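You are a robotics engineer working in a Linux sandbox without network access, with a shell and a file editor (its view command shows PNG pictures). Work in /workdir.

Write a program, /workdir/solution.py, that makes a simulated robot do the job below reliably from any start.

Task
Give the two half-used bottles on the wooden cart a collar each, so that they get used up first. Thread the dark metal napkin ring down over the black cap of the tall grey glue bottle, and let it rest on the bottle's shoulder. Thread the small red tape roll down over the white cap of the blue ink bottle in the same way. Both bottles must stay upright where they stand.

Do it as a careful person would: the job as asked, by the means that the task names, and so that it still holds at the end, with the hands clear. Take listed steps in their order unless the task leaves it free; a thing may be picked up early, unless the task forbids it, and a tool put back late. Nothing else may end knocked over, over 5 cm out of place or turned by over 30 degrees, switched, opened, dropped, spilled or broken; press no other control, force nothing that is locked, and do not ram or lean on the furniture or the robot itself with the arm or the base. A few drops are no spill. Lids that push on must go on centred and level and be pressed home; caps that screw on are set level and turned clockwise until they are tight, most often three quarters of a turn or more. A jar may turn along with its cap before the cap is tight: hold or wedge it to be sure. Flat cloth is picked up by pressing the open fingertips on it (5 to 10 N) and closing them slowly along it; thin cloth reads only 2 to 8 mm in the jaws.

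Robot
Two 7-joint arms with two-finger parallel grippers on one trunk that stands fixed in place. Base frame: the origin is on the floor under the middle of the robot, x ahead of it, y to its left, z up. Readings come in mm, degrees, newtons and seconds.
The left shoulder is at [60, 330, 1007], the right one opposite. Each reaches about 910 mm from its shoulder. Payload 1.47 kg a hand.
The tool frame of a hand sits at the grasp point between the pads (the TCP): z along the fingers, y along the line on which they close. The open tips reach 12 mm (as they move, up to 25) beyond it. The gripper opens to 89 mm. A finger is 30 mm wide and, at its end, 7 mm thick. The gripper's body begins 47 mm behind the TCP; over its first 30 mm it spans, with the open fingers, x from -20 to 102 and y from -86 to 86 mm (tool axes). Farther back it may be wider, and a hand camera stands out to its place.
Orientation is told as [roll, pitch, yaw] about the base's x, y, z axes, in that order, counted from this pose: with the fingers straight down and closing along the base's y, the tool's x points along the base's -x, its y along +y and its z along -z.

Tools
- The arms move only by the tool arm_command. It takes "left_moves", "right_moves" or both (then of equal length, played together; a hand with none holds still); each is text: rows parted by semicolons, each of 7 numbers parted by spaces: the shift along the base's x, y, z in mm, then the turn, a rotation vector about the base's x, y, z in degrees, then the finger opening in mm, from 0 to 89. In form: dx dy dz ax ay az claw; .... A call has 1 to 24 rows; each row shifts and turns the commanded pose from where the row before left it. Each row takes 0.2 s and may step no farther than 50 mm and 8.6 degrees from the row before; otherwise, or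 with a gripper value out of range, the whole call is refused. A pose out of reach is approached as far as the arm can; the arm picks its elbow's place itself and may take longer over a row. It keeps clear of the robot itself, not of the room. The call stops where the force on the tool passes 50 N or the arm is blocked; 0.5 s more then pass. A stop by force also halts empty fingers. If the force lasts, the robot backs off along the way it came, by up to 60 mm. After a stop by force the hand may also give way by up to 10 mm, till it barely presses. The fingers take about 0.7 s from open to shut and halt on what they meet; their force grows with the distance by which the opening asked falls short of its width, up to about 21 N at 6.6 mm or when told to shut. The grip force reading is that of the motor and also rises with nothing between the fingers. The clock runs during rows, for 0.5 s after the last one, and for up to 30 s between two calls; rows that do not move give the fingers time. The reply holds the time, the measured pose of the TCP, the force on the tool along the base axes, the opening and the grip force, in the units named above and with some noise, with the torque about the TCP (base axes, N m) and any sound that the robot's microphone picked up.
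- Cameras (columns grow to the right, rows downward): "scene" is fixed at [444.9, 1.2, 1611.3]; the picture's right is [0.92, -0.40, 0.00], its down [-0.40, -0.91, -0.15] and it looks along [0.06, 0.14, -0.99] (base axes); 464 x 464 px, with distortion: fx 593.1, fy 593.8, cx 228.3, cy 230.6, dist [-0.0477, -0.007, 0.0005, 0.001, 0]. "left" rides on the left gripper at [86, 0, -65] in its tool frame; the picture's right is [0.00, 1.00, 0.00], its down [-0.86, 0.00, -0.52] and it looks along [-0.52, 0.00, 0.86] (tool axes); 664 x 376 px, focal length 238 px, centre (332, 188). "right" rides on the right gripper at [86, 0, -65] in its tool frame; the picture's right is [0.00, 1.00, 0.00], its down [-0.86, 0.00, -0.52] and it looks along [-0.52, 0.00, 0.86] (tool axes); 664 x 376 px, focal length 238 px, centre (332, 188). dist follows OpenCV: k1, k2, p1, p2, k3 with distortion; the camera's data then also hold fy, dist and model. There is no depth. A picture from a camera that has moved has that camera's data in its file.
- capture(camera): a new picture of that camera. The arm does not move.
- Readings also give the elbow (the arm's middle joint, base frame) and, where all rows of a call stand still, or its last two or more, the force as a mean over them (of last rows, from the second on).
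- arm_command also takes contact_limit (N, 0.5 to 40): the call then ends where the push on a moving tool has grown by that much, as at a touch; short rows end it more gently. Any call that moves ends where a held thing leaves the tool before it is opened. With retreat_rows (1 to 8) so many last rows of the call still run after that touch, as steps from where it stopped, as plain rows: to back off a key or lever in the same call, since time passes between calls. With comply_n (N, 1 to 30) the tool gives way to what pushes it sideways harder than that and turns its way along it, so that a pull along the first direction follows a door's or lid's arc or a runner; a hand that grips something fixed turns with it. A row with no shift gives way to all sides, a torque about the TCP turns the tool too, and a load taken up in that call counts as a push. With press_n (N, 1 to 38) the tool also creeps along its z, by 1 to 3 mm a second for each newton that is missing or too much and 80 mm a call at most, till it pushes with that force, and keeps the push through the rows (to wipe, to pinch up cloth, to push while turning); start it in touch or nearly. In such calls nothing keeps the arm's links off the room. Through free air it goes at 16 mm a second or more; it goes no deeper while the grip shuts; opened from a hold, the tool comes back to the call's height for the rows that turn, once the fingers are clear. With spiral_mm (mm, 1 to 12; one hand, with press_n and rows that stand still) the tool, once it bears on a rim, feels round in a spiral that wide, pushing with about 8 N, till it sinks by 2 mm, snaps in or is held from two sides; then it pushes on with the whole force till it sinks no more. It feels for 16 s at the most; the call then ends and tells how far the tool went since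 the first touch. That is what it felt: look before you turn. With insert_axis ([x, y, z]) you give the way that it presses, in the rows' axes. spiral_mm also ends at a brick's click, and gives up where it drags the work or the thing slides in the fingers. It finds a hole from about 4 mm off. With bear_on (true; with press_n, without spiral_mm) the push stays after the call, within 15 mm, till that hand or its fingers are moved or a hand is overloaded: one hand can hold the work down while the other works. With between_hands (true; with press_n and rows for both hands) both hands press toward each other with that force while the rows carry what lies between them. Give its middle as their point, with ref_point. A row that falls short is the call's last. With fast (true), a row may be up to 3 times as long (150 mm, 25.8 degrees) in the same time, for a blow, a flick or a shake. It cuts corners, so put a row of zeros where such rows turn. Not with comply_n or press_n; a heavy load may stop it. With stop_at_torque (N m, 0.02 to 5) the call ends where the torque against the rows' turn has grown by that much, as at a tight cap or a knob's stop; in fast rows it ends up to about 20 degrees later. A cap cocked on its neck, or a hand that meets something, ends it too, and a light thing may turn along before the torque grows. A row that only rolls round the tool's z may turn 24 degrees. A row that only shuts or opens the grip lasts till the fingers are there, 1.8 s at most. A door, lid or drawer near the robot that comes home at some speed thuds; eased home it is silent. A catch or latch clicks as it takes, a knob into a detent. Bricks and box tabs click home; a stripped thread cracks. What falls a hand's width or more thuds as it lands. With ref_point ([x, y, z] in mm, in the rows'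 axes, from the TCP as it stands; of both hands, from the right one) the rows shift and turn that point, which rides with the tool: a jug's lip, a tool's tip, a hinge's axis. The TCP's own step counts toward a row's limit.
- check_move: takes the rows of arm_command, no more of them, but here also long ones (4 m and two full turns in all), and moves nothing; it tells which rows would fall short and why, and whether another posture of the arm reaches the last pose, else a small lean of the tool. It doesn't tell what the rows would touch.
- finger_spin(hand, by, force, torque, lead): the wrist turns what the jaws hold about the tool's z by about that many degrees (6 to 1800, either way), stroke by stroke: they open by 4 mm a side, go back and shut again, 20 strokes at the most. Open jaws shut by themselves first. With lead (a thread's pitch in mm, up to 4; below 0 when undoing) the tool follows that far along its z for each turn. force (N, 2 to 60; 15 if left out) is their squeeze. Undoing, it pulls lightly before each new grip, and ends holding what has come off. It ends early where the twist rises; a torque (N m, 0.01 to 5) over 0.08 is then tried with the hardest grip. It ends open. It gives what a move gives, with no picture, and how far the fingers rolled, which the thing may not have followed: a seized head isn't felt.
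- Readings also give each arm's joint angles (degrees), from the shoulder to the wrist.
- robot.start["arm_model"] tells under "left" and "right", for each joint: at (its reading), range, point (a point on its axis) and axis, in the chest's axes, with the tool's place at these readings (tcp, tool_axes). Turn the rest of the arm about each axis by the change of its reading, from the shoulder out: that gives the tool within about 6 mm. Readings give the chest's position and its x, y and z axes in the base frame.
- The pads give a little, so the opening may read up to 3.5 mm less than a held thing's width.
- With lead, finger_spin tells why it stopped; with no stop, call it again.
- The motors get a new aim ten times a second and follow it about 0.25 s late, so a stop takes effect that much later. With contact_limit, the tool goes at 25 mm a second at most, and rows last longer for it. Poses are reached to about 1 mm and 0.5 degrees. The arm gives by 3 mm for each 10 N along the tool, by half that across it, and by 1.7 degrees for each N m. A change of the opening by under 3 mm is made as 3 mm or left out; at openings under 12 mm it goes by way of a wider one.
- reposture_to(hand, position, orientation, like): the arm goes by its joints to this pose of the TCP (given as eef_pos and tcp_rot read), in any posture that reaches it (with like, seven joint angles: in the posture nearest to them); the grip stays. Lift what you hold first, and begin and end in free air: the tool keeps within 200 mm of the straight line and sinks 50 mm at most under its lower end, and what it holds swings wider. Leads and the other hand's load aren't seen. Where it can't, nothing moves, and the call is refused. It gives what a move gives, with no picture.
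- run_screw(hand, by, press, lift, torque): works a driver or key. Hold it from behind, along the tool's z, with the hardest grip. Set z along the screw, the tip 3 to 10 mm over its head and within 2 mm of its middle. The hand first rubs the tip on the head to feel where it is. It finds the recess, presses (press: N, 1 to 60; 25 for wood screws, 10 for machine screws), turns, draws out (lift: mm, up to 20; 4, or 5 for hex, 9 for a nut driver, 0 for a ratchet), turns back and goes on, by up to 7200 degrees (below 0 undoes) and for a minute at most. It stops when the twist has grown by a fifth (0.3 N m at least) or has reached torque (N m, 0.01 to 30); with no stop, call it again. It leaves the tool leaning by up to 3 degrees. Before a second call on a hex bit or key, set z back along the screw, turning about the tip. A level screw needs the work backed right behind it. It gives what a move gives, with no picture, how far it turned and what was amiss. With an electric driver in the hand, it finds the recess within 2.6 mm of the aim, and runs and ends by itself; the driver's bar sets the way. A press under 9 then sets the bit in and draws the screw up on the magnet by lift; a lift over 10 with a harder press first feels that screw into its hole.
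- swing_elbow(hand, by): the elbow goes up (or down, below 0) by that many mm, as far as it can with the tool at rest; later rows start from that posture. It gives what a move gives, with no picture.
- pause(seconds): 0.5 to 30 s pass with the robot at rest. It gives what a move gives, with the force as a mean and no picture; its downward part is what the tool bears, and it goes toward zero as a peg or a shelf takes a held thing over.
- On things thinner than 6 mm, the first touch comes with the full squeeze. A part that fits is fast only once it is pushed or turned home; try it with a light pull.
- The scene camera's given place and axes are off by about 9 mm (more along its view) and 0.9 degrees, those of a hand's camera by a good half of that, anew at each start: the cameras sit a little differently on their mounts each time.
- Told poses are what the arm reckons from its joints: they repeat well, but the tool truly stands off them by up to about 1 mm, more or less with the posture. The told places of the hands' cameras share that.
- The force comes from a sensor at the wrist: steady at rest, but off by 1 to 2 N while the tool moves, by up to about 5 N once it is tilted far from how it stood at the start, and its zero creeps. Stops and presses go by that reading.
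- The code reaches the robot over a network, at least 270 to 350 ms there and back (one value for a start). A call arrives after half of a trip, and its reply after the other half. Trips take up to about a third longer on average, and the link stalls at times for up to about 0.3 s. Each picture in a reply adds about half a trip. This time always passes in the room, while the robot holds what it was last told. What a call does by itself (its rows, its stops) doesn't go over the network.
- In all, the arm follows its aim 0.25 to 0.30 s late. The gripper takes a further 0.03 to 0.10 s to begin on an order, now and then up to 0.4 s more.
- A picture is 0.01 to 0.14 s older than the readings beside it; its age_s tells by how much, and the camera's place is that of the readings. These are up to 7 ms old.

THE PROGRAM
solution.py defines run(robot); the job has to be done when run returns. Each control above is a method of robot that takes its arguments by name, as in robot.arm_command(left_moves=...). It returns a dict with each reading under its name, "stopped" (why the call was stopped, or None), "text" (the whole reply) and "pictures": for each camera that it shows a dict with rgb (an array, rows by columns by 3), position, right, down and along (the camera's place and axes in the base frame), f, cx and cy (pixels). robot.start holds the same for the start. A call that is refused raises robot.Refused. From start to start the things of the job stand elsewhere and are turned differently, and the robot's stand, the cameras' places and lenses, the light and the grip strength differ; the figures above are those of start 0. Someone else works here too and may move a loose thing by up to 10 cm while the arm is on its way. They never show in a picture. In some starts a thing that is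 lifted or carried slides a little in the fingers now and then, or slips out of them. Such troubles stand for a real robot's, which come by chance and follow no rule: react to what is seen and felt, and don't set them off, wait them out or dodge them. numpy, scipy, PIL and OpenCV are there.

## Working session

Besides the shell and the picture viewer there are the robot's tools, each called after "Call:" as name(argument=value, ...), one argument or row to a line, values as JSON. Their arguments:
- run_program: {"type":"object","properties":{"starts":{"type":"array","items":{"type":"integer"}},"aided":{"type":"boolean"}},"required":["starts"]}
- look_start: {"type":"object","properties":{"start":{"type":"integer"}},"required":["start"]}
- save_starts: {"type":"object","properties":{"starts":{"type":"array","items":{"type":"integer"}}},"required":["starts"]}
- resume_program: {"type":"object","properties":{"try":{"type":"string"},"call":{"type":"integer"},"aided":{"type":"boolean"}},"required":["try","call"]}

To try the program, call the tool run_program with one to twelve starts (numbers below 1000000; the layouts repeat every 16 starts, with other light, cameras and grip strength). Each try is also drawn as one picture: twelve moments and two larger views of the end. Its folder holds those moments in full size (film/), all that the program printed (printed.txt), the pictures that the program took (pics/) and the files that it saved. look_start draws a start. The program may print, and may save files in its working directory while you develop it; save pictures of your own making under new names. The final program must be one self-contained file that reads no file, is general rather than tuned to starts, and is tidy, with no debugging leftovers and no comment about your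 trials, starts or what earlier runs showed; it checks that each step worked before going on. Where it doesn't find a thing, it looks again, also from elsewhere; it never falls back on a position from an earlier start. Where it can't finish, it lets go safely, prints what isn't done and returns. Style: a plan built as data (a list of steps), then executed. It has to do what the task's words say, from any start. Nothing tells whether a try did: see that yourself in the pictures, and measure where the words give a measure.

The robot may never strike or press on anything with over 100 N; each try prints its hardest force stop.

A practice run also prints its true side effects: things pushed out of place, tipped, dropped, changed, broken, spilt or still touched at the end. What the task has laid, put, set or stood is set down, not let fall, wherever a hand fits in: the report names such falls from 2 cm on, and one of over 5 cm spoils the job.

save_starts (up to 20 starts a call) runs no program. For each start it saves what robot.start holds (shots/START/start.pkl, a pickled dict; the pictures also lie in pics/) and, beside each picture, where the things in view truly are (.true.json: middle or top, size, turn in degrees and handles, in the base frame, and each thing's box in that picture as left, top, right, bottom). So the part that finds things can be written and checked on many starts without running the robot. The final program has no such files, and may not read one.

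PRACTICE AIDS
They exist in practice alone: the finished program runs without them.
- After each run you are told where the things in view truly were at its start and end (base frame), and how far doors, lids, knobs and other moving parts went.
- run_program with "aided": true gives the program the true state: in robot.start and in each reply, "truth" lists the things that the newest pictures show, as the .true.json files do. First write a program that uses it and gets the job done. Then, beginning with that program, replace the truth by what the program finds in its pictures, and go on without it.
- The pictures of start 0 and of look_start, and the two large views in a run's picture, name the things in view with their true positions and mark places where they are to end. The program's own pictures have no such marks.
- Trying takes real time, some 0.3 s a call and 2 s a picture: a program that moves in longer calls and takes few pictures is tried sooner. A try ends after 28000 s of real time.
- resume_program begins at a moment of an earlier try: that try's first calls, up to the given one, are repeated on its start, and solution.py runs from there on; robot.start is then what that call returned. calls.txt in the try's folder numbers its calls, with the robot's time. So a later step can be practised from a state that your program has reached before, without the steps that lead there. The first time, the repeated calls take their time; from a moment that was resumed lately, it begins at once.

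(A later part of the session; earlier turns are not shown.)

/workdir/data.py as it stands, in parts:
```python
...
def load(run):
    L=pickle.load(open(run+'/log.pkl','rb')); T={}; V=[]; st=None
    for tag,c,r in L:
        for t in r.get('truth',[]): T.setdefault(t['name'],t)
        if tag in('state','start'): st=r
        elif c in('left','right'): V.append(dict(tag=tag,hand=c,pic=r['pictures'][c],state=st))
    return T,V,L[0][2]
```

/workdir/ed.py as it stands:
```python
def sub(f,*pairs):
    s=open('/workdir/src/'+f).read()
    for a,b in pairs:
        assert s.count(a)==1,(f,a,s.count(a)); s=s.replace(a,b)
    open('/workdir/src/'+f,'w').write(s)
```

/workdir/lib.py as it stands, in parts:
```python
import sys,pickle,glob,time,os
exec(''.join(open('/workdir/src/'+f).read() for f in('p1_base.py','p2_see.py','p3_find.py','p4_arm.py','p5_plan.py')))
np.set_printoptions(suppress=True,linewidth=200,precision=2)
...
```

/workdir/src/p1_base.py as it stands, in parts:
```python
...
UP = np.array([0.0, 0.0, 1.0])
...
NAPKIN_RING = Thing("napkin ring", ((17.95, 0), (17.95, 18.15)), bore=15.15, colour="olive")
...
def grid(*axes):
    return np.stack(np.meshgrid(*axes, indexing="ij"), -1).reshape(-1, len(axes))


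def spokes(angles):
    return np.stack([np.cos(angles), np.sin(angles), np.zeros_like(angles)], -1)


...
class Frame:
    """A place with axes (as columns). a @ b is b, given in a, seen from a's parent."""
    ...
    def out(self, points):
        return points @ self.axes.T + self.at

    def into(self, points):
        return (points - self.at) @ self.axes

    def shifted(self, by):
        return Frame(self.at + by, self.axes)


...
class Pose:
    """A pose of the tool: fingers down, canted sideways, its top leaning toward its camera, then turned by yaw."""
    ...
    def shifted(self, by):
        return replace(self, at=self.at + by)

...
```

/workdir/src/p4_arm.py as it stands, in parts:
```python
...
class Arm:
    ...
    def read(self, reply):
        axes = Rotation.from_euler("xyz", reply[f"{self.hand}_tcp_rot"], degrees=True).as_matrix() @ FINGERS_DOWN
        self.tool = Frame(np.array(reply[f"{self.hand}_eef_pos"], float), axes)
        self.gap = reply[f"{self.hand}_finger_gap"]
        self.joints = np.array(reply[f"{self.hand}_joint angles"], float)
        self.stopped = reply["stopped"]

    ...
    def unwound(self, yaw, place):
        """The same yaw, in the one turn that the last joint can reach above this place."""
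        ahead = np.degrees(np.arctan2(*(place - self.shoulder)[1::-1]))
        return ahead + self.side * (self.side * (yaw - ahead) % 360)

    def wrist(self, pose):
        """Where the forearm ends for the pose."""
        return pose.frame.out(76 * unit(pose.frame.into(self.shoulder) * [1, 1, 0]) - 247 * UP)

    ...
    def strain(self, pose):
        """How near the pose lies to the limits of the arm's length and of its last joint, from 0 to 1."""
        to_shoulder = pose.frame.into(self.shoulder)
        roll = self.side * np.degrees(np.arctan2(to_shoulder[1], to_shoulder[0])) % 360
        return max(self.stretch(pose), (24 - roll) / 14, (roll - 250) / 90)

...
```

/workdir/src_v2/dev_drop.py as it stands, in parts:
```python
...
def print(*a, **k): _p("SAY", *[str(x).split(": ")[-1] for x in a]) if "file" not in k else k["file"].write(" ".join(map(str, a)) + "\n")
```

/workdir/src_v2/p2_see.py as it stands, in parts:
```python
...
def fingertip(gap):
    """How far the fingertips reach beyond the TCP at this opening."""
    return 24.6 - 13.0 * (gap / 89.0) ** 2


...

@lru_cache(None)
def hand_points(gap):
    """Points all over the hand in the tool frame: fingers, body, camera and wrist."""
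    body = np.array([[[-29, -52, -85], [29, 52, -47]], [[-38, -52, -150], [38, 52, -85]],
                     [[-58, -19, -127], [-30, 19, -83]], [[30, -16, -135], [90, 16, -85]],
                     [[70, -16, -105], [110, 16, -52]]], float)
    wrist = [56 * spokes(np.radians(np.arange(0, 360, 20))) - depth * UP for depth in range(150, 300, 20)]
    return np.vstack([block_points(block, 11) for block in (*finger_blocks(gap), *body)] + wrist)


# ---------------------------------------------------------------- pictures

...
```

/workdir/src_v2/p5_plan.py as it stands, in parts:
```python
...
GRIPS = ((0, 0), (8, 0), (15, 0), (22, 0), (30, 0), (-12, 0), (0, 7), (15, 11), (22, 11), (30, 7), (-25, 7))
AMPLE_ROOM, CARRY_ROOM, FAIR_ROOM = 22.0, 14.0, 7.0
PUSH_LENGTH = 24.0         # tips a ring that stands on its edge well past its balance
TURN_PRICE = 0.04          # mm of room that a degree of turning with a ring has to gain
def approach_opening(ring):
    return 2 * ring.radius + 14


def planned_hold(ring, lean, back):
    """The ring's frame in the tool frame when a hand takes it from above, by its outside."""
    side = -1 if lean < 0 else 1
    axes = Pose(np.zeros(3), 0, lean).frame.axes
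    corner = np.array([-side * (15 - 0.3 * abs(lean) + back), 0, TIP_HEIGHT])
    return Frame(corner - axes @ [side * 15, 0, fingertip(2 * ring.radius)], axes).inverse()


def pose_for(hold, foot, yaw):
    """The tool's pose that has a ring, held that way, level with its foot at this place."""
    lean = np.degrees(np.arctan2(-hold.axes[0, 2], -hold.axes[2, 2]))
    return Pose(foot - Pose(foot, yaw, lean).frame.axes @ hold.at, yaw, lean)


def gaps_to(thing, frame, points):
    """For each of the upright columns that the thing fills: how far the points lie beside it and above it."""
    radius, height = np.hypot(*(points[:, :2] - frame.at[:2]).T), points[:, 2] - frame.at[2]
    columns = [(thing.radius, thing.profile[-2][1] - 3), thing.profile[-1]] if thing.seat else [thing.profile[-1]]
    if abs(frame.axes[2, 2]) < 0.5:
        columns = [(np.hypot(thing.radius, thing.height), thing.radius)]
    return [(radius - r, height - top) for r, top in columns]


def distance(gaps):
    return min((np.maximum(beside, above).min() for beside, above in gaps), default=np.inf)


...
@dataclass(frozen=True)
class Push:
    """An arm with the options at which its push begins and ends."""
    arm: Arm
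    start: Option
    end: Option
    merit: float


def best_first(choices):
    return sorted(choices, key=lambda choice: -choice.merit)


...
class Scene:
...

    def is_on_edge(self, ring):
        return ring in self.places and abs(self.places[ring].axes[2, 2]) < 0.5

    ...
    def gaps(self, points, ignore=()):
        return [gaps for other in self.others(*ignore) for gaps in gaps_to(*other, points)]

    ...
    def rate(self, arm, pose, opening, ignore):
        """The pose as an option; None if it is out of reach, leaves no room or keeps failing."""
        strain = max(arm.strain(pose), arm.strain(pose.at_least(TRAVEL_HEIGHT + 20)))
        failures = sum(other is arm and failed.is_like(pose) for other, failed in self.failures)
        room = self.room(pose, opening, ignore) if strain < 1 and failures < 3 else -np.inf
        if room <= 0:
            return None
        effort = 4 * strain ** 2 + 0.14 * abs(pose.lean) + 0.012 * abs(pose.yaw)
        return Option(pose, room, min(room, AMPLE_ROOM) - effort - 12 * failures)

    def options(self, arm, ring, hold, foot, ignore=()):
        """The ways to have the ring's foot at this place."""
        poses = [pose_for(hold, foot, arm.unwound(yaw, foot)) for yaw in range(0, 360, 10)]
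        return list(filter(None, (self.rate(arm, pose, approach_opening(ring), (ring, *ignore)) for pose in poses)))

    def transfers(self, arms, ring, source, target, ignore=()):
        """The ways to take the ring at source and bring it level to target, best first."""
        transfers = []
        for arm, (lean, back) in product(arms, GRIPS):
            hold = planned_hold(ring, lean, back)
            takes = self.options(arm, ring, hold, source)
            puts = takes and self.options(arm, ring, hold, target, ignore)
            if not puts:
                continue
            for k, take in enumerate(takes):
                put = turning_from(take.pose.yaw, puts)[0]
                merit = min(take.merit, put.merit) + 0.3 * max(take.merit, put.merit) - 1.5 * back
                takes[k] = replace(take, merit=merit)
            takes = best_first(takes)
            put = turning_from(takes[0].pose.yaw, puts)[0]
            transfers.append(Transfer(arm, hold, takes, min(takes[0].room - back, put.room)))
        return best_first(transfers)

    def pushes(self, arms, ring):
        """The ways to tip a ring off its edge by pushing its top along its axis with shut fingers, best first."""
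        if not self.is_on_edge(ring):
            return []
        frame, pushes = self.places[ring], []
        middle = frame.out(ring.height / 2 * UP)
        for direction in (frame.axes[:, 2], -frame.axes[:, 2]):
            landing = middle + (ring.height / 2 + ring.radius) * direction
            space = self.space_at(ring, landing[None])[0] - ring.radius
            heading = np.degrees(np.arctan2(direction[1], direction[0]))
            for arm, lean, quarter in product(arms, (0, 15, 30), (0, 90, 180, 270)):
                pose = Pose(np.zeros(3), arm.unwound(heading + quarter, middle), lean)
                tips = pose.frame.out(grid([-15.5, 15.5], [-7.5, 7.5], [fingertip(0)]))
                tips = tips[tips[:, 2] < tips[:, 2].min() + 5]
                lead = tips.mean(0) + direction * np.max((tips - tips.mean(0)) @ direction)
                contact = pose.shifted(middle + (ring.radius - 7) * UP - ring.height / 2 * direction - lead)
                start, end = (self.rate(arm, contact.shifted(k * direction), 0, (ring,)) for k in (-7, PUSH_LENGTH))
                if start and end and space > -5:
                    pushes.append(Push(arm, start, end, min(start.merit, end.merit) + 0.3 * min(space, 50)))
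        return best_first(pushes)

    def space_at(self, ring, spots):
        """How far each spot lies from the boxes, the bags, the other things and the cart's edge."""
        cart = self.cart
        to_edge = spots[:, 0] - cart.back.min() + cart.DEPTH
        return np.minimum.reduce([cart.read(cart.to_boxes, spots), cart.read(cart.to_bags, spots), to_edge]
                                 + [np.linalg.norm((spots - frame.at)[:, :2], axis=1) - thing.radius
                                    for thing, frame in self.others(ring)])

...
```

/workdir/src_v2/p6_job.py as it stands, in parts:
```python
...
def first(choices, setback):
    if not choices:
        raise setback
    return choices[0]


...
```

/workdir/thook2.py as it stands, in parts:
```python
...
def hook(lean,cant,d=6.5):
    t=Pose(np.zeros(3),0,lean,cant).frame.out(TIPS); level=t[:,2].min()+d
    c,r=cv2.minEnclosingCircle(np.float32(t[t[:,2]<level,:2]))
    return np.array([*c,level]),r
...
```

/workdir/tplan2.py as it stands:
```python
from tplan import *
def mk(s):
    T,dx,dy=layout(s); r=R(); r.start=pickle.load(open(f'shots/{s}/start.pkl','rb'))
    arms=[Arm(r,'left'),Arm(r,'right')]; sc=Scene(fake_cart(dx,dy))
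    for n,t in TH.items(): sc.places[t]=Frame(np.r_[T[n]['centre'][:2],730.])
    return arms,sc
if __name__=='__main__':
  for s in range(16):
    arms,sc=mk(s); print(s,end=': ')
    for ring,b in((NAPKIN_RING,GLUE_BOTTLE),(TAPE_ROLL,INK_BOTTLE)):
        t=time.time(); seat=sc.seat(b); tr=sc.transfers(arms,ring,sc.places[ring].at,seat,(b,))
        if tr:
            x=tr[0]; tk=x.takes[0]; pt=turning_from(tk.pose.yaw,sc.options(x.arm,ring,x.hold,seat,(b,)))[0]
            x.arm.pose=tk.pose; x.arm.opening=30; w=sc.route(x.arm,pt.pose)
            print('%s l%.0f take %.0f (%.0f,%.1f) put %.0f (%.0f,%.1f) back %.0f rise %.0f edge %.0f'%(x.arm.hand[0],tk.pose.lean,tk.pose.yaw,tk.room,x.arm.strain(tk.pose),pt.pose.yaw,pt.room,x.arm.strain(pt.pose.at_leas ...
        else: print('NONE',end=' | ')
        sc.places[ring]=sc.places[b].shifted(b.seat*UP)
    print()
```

```bash
cd /workdir && cat > /tmp/e2.py <<'EOF'
import sys; sys.path.insert(0,'/workdir')
from ed import sub
sub('p5_plan.py',
('''AMPLE_ROOM, CARRY_ROOM, FAIR_ROOM = 22.0, 14.0, 7.0
''','''# The hand's lean and cant for hooking a corner of the shut fingertips into a ring's hole.
HOOKS = [(lean, side * cant) for lean, cant in ((28, 22), (20, 36), (20, 46), (-20, 46), (-48, 20)) for side in (1, -1)]
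HOOK_DEPTH = 7.0
AMPLE_ROOM, CARRY_ROOM, FAIR_ROOM, SCANT_ROOM = 22.0, 14.0, 7.0, 3.0
WRIST_RADIUS = 85.0
'''),
('''def gaps_to(thing, frame, points):''','''@lru_cache(None)
def hook_point(lean, cant):
    """The point of the tool that lies at the middle of a ring's top when the hand is hooked into it."""
    frame = Pose(np.zeros(3), 0, lean, cant).frame
    tips = frame.out(grid(np.arange(-15, 16), np.arange(-7, 8), fingertip(0) - np.arange(12)))
    level = tips[:, 2].min() + HOOK_DEPTH
    middle, _ = cv2.minEnclosingCircle(np.float32(tips[tips[:, 2] < level, :2]))
    return frame.into(np.array([*middle, level]))


def gaps_to(thing, frame, points):'''),
('''class Push:
    """An arm with the options at which its push begins and ends."""
    arm: Arm
    start: Option
    end: Option
    merit: float
''','''class Stroke:
    """An arm with the option at which its shut fingers begin to move a ring, and their way from there."""
    arm: Arm
    start: Option
    way: np.ndarray
    merit: float
'''),
('''    def is_on_edge(self, ring):''','''    def middle(self, ring):
        return self.places[ring].out(ring.height / 2 * UP)

    def is_on_edge(self, ring):'''),
('''        if room <= 0:
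            return None
        effort = 4 * strain ** 2 + 0.14 * abs(pose.lean) + 0.012 * abs(pose.yaw)
''','''        if room <= 0 or distance(self.gaps(arm.wrist(pose)[None])) < WRIST_RADIUS:
            return None
        effort = 4 * strain ** 2 + 0.14 * np.hypot(pose.lean, pose.cant) + 0.012 * abs(pose.yaw)
'''),
('''        if not self.is_on_edge(ring):
            return []
        frame, pushes = self.places[ring], []
        middle = frame.out(ring.height / 2 * UP)
        for direction in (frame.axes[:, 2], -frame.axes[:, 2]):
''','''        middle, axis, pushes = self.middle(ring), self.places[ring].axes[:, 2], []
        for direction in (axis, -axis):
'''),
('''                    pushes.append(Push(arm, start, end, min(start.merit, end.merit) + 0.3 * min(space, 50)))
        return best_first(pushes)
''','''                    merit = min(start.merit, end.merit) + 0.3 * min(space, 50)
                    pushes.append(Stroke(arm, start, end.pose.at - start.pose.at, merit))
        return best_first(pushes)

    def drags(self, arms, ring):
        """The ways to hook a lying ring and draw it straight to where it has more space, best first."""
        foot, starts, drags = self.places[ring].at, [], []
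        for arm, (lean, cant), yaw in product(arms, HOOKS, range(0, 360, 10)):
            pose = Pose(foot + ring.height * UP, arm.unwound(yaw, foot), lean, cant)
            start = self.rate(arm, pose.shifted(-pose.frame.axes @ hook_point(lean, cant)), 0, (ring,))
            starts += [(arm, start)] if start else []
        lines = spokes(np.radians(np.arange(0, 360, 15)))[:, None] * np.arange(10, 111, 10)[:, None]
        before, space = self.space_at(ring, foot[None])[0], [self.space_at(ring, foot + line) for line in lines]
        free = np.minimum.accumulate(space, 1) > min(before - 1, ring.radius + 4)
        gain = np.minimum(space, 75) - before - 0.1 * np.linalg.norm(lines, axis=2)
        for arm, start in sorted(starts, key=lambda pair: -pair[1].merit)[:16]:
            for line, free_steps, gains in zip(lines, free, gain):
                for way, gained in zip(line[free_steps], gains[free_steps]):
                    end = self.rate(arm, start.pose.shifted(way), 0, (ring,))
                    if not end or end.room < min(start.room - 1, FAIR_ROOM):
                        break
                    if gained > 3:
                        drags.append(Stroke(arm, start, way, min(start.merit, end.merit) + 0.2 * gained))
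        return best_first(drags)
'''),
('''    def transfers(self, arms, ring, source, target, ignore=()):''','''    def room_to_take(self, arms, ring):
        """The most room that any grip on the ring leaves where it lies."""
        return max((option.room - back for arm, (lean, back) in product(arms, GRIPS)
                    for option in self.options(arm, ring, planned_hold(ring, lean, back), self.places[ring].at)),
                   default=-np.inf)

    def transfers(self, arms, ring, source, target, ignore=()):'''))
EOF
python /tmp/e2.py && cat > thook3.py <<'EOF'
from tplan2 import *
hard=pickle.load(open('/tmp/hard2.pkl','rb'))
hard+= [(14,np.array([787,-56,730.]),0),(15,np.array([693,-132,730.]),0)]
res=[]
for h in hard:
    s,p=h[:2]; arms,sc=mk(s); ring=NAPKIN_RING; o='%d %s'%(s,p[:2].round()); n=0
    while True:
        sc.places[ring]=Frame(p); r=sc.room_to_take(arms,ring); o+=' take %.1f'%r
        if r>=3 or n==3: break
        t=time.time(); d=sc.drags(arms,ring)
        if not d: o+=' NODRAG'; break
        d=d[0]; n+=1; q=d.start.pose; p=p+d.way; o+=' | %s y%.0f l%.0f c%.0f r%.1f way %s %.1fs'%(d.arm.hand[0],q.yaw,q.lean,q.cant,d.start.room,d.way[:2].round(),time.time()-t)
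    res.append((r,n)); print(o)
res=np.array(res); print(np.mean(res[:,0]>=3),np.bincount(res[:,1].astype(int)))
EOF
time python thook3.py
```

```text
0 [664.  56.] take -inf NODRAG
0 [640. 106.] take -inf | r y-90 l20 c36 r10.4 way [  5. -19.] 0.3s take -inf NODRAG
0 [672.   6.] take -5.3 | r y-80 l-48 c20 r16.1 way [-13. -48.] 0.6s take 17.3
0 [658.  49.] take -inf | r y-20 l-20 c46 r2.4 way [  -0. -100.] 0.2s take 19.6
0 [684.  25.] take -inf | r y-80 l-48 c20 r5.7 way [-50. -87.] 0.4s take 30.7
0 [634.  87.] take -inf NODRAG
0 [660.  43.] take -inf | r y-30 l-20 c46 r1.5 way [ -28. -106.] 0.2s take 32.7
0 [670.   8.] take -6.6 | r y-80 l-48 c20 r14.2 way [-16. -58.] 0.6s take 19.6
0 [688.  75.] take -inf NODRAG
0 [688.  41.] take -inf NODRAG
1 [712.  65.] take -inf | r y-110 l-48 c-20 r7.9 way [ 18. -68.] 0.4s take 11.7
1 [744.  59.] take -inf | r y-240 l28 c-22 r9.7 way [-16. -58.] 0.4s take 9.3
1 [702.  49.] take -inf | r y-110 l-48 c-20 r4.4 way [ 30. -52.] 0.2s take 10.6
1 [772.  99.] take -inf | l y110 l-48 c-20 r10.2 way [-14.  14.] 0.5s take 5.3
2 [761. -98.] take -10.9 | r y-110 l-48 c20 r3.2 way [-39. -10.] 0.3s take 0.5 NODRAG
2 [732. -35.] take -inf | r y-110 l20 c46 r3.6 way [-55.  95.] 0.2s take 27.8
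2 [ 751. -105.] take -inf | r y-110 l-48 c20 r10.6 way [-29.  -8.] 0.5s take 1.3 NODRAG
2 [ 726. -104.] take 0.2 NODRAG
3 [757.  26.] take -inf | r y-90 l-48 c20 r0.5 way [-13. -48.] 0.2s take 16.4
3 [776.  18.] take -inf | r y-100 l-48 c20 r5.5 way [-95. -55.] 0.4s take 39.8
3 [762.  60.] take -inf NODRAG
3 [785.  57.] take -inf NODRAG
3 [778. 100.] take -inf | l y260 l20 c36 r11.8 way [-26.  15.] 0.6s take 9.1
3 [755.  23.] take -inf | r y-150 l-48 c-20 r1.2 way [-45. -78.] 0.2s take 27.0
3 [772.  23.] take -inf | r y-50 l-20 c46 r5.4 way [-71. -71.] 0.4s take 31.6
4 [688. 125.] take -6.4 | l y100 l20 c-36 r3.4 way [-60.   0.] 0.7s take 15.5
4 [688. 152.] take -10.8 | l y100 l20 c-36 r3.4 way [-61. -35.] 0.6s take 16.2
4 [688. 197.] take -inf | l y270 l20 c36 r5.1 way [-61.  35.] 0.7s take 26.7
5 [738. 112.] take -inf | l y70 l-20 c-46 r3.5 way [-64.  64.] 0.3s take 30.1
5 [736. 119.] take -inf | l y270 l20 c36 r8.8 way [-57.  57.] 0.8s take 32.0
5 [738.  11.] take -inf | l y90 l20 c-36 r6.1 way [-110.    0.] 0.6s take 35.8
5 [738. 115.] take -inf | l y270 l20 c36 r6.1 way [-64.  64.] 0.4s take 32.1
5 [734.  92.] take -inf NODRAG
5 [738. 121.] take -inf | l y270 l20 c36 r6.1 way [-69.  40.] 0.4s take 27.8
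5 [738.  52.] take -inf NODRAG
5 [738.  23.] take -inf | l y90 l20 c-36 r6.1 way [-106.  -28.] 0.5s take 38.3
6 [648.  -4.] take -inf | r y-100 l-48 c-20 r6.5 way [ -0. -90.] 0.4s take 30.7
7 [690.  55.] take -inf | r y-140 l-48 c-20 r9.2 way [-40. -69.] 0.5s take 38.4
7 [712. 112.] take -inf | l y240 l20 c46 r15.4 way [-40.  69.] 0.6s take 39.7
7 [708. 112.] take -inf | l y240 l20 c46 r13.8 way [-40.  69.] 0.7s take 40.3
7 [715.  79.] take -inf NODRAG
7 [738.  99.] take -inf NODRAG
7 [738. 149.] take -inf | l y270 l20 c36 r6.1 way [-61.  35.] 0.6s take 41.1
7 [730.   8.] take -9.2 | l y90 l20 c-46 r12.8 way [-77. -21.] 0.6s take 37.0
7 [719.  25.] take 0.6 | l y100 l20 c-46 r18.1 way [-61. -35.] 0.8s take 31.6
8 [573.  71.] take -5.6 | l y150 l-20 c46 r6.4 way [18. 68.] 0.6s take 43.6
10 [688. 161.] take -inf | l y100 l20 c-36 r3.4 way [-55. -95.] 0.7s take 21.8
10 [501.  81.] take 2.1 | r y-60 l20 c36 r15.8 way [ 5. -9.] 0.4s take 1.2 NODRAG
10 [504.  73.] take 1.9 NODRAG
10 [517.  72.] take 0.3 NODRAG
11 [717. 123.] take -inf | l y0 l20 c36 r1.1 way [-20. -35.] 0.3s take 0.4 | r y-240 l28 c-22 r5.2 way [ -0. -10.] 0.4s take 0.9 NODRAG
11 [738. 138.] take -inf NODRAG
11 [698. 103.] take -inf | l y100 l28 c-22 r6.7 way [10.  3.] 0.4s take -inf | l y90 l28 c-22 r6.1 way [ -5. -19.] 0.3s take -5.3 | r y-240 l28 c-22 r2.0 way [-7. -7.] 0.3s take 1.2
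11 [682. 173.] take -9.2 | l y130 l-48 c20 r10.9 way [-18.  68.] 0.6s take 42.1
11 [691. 159.] take -inf | l y130 l-48 c20 r6.3 way [-21.  77.] 0.5s take 38.6
11 [738. 174.] take -inf | l y110 l-48 c-20 r2.3 way [-64.  64.] 0.2s take 37.2
11 [738. 194.] take -inf | l y270 l20 c36 r6.1 way [-64.  64.] 0.5s take 46.8
11 [734. 190.] take -inf | l y260 l20 c36 r7.6 way [-57.  57.] 0.6s take 40.9
11 [738. 144.] take -inf NODRAG
11 [738. 179.] take -inf | l y260 l20 c36 r3.9 way [-64.  64.] 0.3s take 42.4
12 [ 714. -174.] take 0.4 | r y-90 l-20 c46 r6.1 way [-61.  35.] 0.6s take 28.4
12 [714. -57.] take -inf NODRAG
12 [714. -68.] take -inf | l y90 l20 c-36 r5.6 way [-43. -25.] 0.3s take 30.3
13 [ 705. -139.] take -inf | r y-110 l28 c22 r7.2 way [9. 5.] 0.3s take 3.1
13 [ 716. -179.] take -inf | r y-70 l-48 c20 r4.6 way [7. 7.] 0.2s take -inf NODRAG
13 [ 737. -123.] take 1.1 | r y0 l28 c-22 r8.6 way [-9.  5.] 0.4s take 3.3
13 [ 743. -194.] take -inf | r y-90 l-48 c20 r2.4 way [ 0. 10.] 0.2s take -inf | r y-240 l20 c-36 r1.6 way [-7.  7.] 0.2s take -inf NODRAG
13 [ 700. -147.] take -inf | l y60 l-20 c-46 r2.4 way [-64.  64.] 0.3s take 22.2
13 [ 711. -157.] take -inf | r y-120 l20 c36 r1.0 way [ 0. 40.] 0.2s take 0.5 | r y0 l28 c-22 r8.1 way [10.  0.] 0.4s take -4.2 | r y-120 l-20 c46 r1.5 way [-10.  17.] 0.4s take 6.2
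13 [ 753. -134.] take -10.4 | r y0 l28 c-22 r3.1 way [-35.  20.] 0.3s take 3.3
13 [ 612. -191.] take -6.6 | r y0 l20 c-36 r11.8 way [-23.  87.] 0.6s take 33.8
13 [ 602. -188.] take 1.8 | r y0 l20 c-36 r16.3 way [ 0. 90.] 0.8s take 27.9
14 [814. -76.] take -inf NODRAG
14 [ 802. -141.] take -inf | r y-100 l-48 c20 r3.6 way [-10.  17.] 0.2s take -inf NODRAG
14 [788. -65.] take -inf | r y-110 l20 c46 r9.0 way [-64.  64.] 0.7s take 25.3
14 [ 814. -129.] take -inf | r y-260 l20 c-36 r1.2 way [-20.   0.] 0.1s take -inf NODRAG
14 [791. -73.] take -inf | l y100 l-48 c-20 r3.6 way [-71.  71.] 0.2s take 29.4
14 [ 814. -106.] take -inf NODRAG
14 [814. -53.] take -inf | r y-100 l20 c46 r3.5 way [-95.  55.] 0.2s take 31.0
14 [ 814. -136.] take -inf | r y-260 l20 c-36 r3.0 way [-19.   5.] 0.1s take -inf NODRAG
14 [ 791. -138.] take -inf | r y-100 l-48 c20 r5.0 way [ 0. 10.] 0.2s take -inf NODRAG
14 [ 777. -114.] take -inf | r y-140 l-48 c-20 r1.6 way [ -0. -20.] 0.1s take -inf | r y-100 l-48 c20 r5.5 way [17. 10.] 0.3s take -inf NODRAG
14 [754. -48.] take -5.7 | l y20 l20 c-36 r15.0 way [-30.  52.] 0.9s take 26.1
14 [ 795. -118.] take -inf NODRAG
14 [ 754. -142.] take 0.7 | r y-30 l20 c36 r3.0 way [-106.   28.] 0.3s take 19.6
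15 [607. -35.] take 0.7 | l y-20 l28 c22 r9.1 way [-69. -40.] 0.6s take 37.4
15 [ 714. -130.] take -inf | r y-260 l20 c-36 r3.0 way [-43. -25.] 0.2s take 5.7
15 [702. -58.] take -inf | r y-330 l20 c-46 r0.4 way [ -0. -10.] 0.2s take -inf NODRAG
15 [714. -98.] take -inf NODRAG
15 [ 714. -191.] take -inf | r y-50 l20 c36 r0.4 way [-52.  30.] 0.4s take 8.4
15 [688.  36.] take -6.4 | r y-90 l20 c36 r5.1 way [-64.  64.] 0.6s take 34.9
15 [687. -71.] take -inf NODRAG
15 [712. -99.] take -inf NODRAG
15 [ 714. -127.] take -inf | r y-260 l20 c-36 r3.0 way [-43. -25.] 0.2s take 5.7
15 [714. -68.] take -inf NODRAG
15 [683.  23.] take 0.5 | r y-90 l20 c36 r9.9 way [-64.  64.] 0.5s take 29.2
15 [ 698. -124.] take -inf | r y-100 l-48 c20 r9.6 way [-28. -28.] 0.5s take 5.7
15 [ 714. -127.] take -inf | r y-260 l20 c-36 r3.0 way [-43. -25.] 0.2s take 5.2
15 [667. -73.] take -inf NODRAG
15 [660. -52.] take -inf | r y-110 l20 c36 r5.9 way [ 9. -5.] 0.2s take -inf | r y-260 l-48 c-20 r4.4 way [ 9. -5.] 0.3s take -inf NODRAG
14 [787. -56.] take -inf | r y-100 l20 c46 r10.7 way [-57.  57.] 0.7s take 23.4
15 [ 693. -132.] take -inf | r y-100 l-48 c20 r14.1 way [-21. -21.] 0.6s take 5.7
0.6176470588235294 [24 72  4  2]
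real	1m17.158s
user	1m14.752s
sys	0m0.200s
```

```bash
cd /workdir && cat > /tmp/e3.py <<'EOF'
import sys,re; sys.path.insert(0,'/workdir')
from ed import sub
s=open('/workdir/src/p5_plan.py').read()
a=s.index('    def drags(self'); b=s.index('    def space_at(')
s=s[:a]+'''    def drags(self, arms, ring):
        """The ways to hook a lying ring and draw it straight to where a grip has more room, best first."""
        foot, hooks, drags = self.places[ring].at, [], []
        for arm, (lean, cant), yaw in product(arms, HOOKS, range(0, 360, 10)):
            pose = Pose(foot + ring.height * UP, arm.unwound(yaw, foot), lean, cant)
            start = self.rate(arm, pose.shifted(-pose.frame.axes @ hook_point(lean, cant)), 0, (ring,))
            hooks += [Stroke(arm, start, np.zeros(3), start.merit)] if start else []
        hooks, room = best_first(hooks)[:24], self.room_to_take(arms, ring, foot)
        least_space = min(self.space_at(ring, foot[None])[0] - 1, ring.radius + 2)
        for direction in spokes(np.radians(np.arange(0, 360, 18))):
            going = hooks
            for length in range(10, 101, 10):
                way = length * direction
                going = [replace(hook, way=way, merit=min(hook.merit, end.merit)) for hook in going
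                         if (end := self.rate(hook.arm, hook.start.pose.shifted(way), 0, (ring,)))]
                if not going or self.space_at(ring, foot + way[None])[0] < least_space:
                    break
                gain = length % 20 == 0 and min(self.room_to_take(arms, ring, foot + way), CARRY_ROOM) - room
                if gain > 2:
                    drags += [replace(hook, merit=hook.merit + gain - 0.03 * length) for hook in going]
        return best_first(drags)

'''+s[b:]
a=s.index('    def room_to_take(self'); b=s.index('    def transfers(')
s=s[:a]+'''    def room_to_take(self, arms, ring, foot):
        """The most room that a grip on the ring leaves at this place; below 0 if every grip would hit something."""
        poses = [pose_for(planned_hold(ring, lean, 0), foot, yaw) for lean in (0, 15, 30) for yaw in range(0, 360, 10)]
        return max((self.room(pose, approach_opening(ring), (ring,)) for pose in poses
                    if any(arm.strain(pose) < 1 for arm in arms)), default=-50)

'''+s[b:]
open('/workdir/src/p5_plan.py','w').write(s)
EOF
python /tmp/e3.py && python - <<'EOF'
s=open('/workdir/thook3.py').read()
s=s.replace("r=sc.room_to_take(arms,ring);","r=sc.room_to_take(arms,ring,p); r=max([r]+[o.room-.5*g[1] for g in GRIPS for a in arms for o in sc.options(a,ring,planned_hold(ring,*g),p)]);").replace("n==3","n==4")
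open('/workdir/thook3.py','w').write(s)
EOF
time python thook3.py | awk '{print substr($0,1,210)}' | grep -E "NODRAG|\|.*\||^0\.|^1[45]"
```

```text
0 [664.  56.] take -8.0 NODRAG
0 [640. 106.] take -4.0 | r y-60 l28 c22 r12.3 way [-16. -12.] 0.9s take 0.0 NODRAG
0 [688.  75.] take -9.0 NODRAG
0 [688.  41.] take -9.0 NODRAG
3 [762.  60.] take -14.9 NODRAG
3 [785.  57.] take -9.3 NODRAG
5 [734.  92.] take -14.0 NODRAG
5 [738.  52.] take -14.7 NODRAG
7 [715.  79.] take -7.6 NODRAG
7 [738.  99.] take -7.7 NODRAG
11 [717. 123.] take -8.9 | l y110 l20 c-36 r0.3 way [-32. -24.] 0.6s take 0.3 | r y-80 l-20 c46 r0.0 way [-80.   0.] 1.1s take 17.2
11 [738. 138.] take -8.5 NODRAG
11 [738. 144.] take -8.9 NODRAG
12 [714. -57.] take -6.4 NODRAG
13 [ 716. -179.] take -1.5 NODRAG
13 [ 743. -194.] take -5.5 | r y-90 l-48 c20 r2.4 way [-40.   0.] 0.6s take -0.9 NODRAG
14 [814. -76.] take -12.3 NODRAG
14 [ 802. -141.] take -5.4 | r y-250 l20 c-36 r3.0 way [-100.    0.] 0.5s take 4.4
14 [788. -65.] take -12.9 | r y-110 l20 c46 r9.0 way [-47.  65.] 1.0s take 23.1
14 [ 814. -129.] take -12.3 | r y-260 l20 c-36 r1.2 way [-57. -19.] 0.3s take 1.2 | r y-30 l20 c36 r0.9 way [-95.  31.] 1.2s take 16.8
14 [791. -73.] take -12.3 | l y100 l-48 c-20 r3.6 way [-47.  65.] 0.7s take 20.1
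14 [ 814. -106.] take -12.3 NODRAG
14 [814. -53.] take -12.3 | r y-100 l20 c46 r3.5 way [-95.  31.] 0.6s take 26.9
14 [ 814. -136.] take -12.2 | r y-110 l-48 c20 r1.4 way [-60.   0.] 0.3s take -1.1 | r y-30 l20 c36 r3.1 way [-19.  -6.] 0.5s take 3.2
14 [ 791. -138.] take -5.7 | r y-250 l20 c-36 r3.0 way [-100.    0.] 0.6s take 6.9
14 [ 777. -114.] take -13.7 | r y-140 l-48 c-20 r1.6 way [ -0. -20.] 0.2s take -6.0 | r y-110 l-48 c20 r5.1 way [-19.  -6.] 0.7s take 0.4 | r y-30 l20 c36 r3.0 way [-100.    0.] 0.8s take 8.0
14 [754. -48.] take -1.0 | l y20 l20 c-36 r15.0 way [-24.  32.] 2.5s take 24.1
14 [ 795. -118.] take -8.1 | r y-90 l-48 c20 r5.5 way [-32. -24.] 0.4s take 0.5 | r y-30 l20 c36 r3.0 way [-100.    0.] 0.9s take 6.9
14 [ 754. -142.] take 2.9 | r y-30 l20 c36 r3.0 way [-100.    0.] 0.8s take 9.0
15 [607. -35.] take 0.7 | l y-20 l28 c22 r9.1 way [-60.   0.] 2.0s take 14.1
15 [ 714. -130.] take -6.2 | r y-260 l20 c-36 r3.0 way [-76. -25.] 1.3s take 19.3
15 [702. -58.] take -5.3 NODRAG
15 [714. -98.] take -9.0 NODRAG
15 [ 714. -191.] take -4.6 | r y-50 l20 c36 r0.4 way [-76.  25.] 1.5s take 19.3
15 [688.  36.] take -2.7 | r y-90 l20 c36 r5.1 way [-24.  32.] 2.2s take 18.1
15 [687. -71.] take -6.4 NODRAG
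15 [712. -99.] take -7.8 NODRAG
15 [ 714. -127.] take -6.2 | r y-260 l20 c-36 r3.0 way [-76. -25.] 1.0s take 19.3
15 [714. -68.] take -9.3 NODRAG
15 [683.  23.] take 0.5 | r y-90 l20 c36 r9.9 way [-19.  57.] 1.8s take 19.4
15 [ 698. -124.] take -5.3 | r y-100 l-48 c20 r9.6 way [-49. -35.] 1.6s take 14.2
15 [ 714. -127.] take -6.2 | r y-260 l20 c-36 r3.0 way [-76. -25.] 1.0s take 18.8
15 [667. -73.] take -9.7 NODRAG
15 [660. -52.] take -8.6 | r y-110 l20 c36 r5.9 way [ 16. -12.] 0.6s take -4.2 NODRAG
14 [787. -56.] take -15.9 | r y-100 l20 c46 r10.7 way [-47.  65.] 1.4s take 20.8
15 [ 693. -132.] take -4.4 | r y-100 l-48 c20 r14.1 way [-57. -19.] 2.2s take 17.9
0.7647058823529411 [21 76  4  1]
real	2m42.155s
user	2m38.935s
sys	0m0.197s
```

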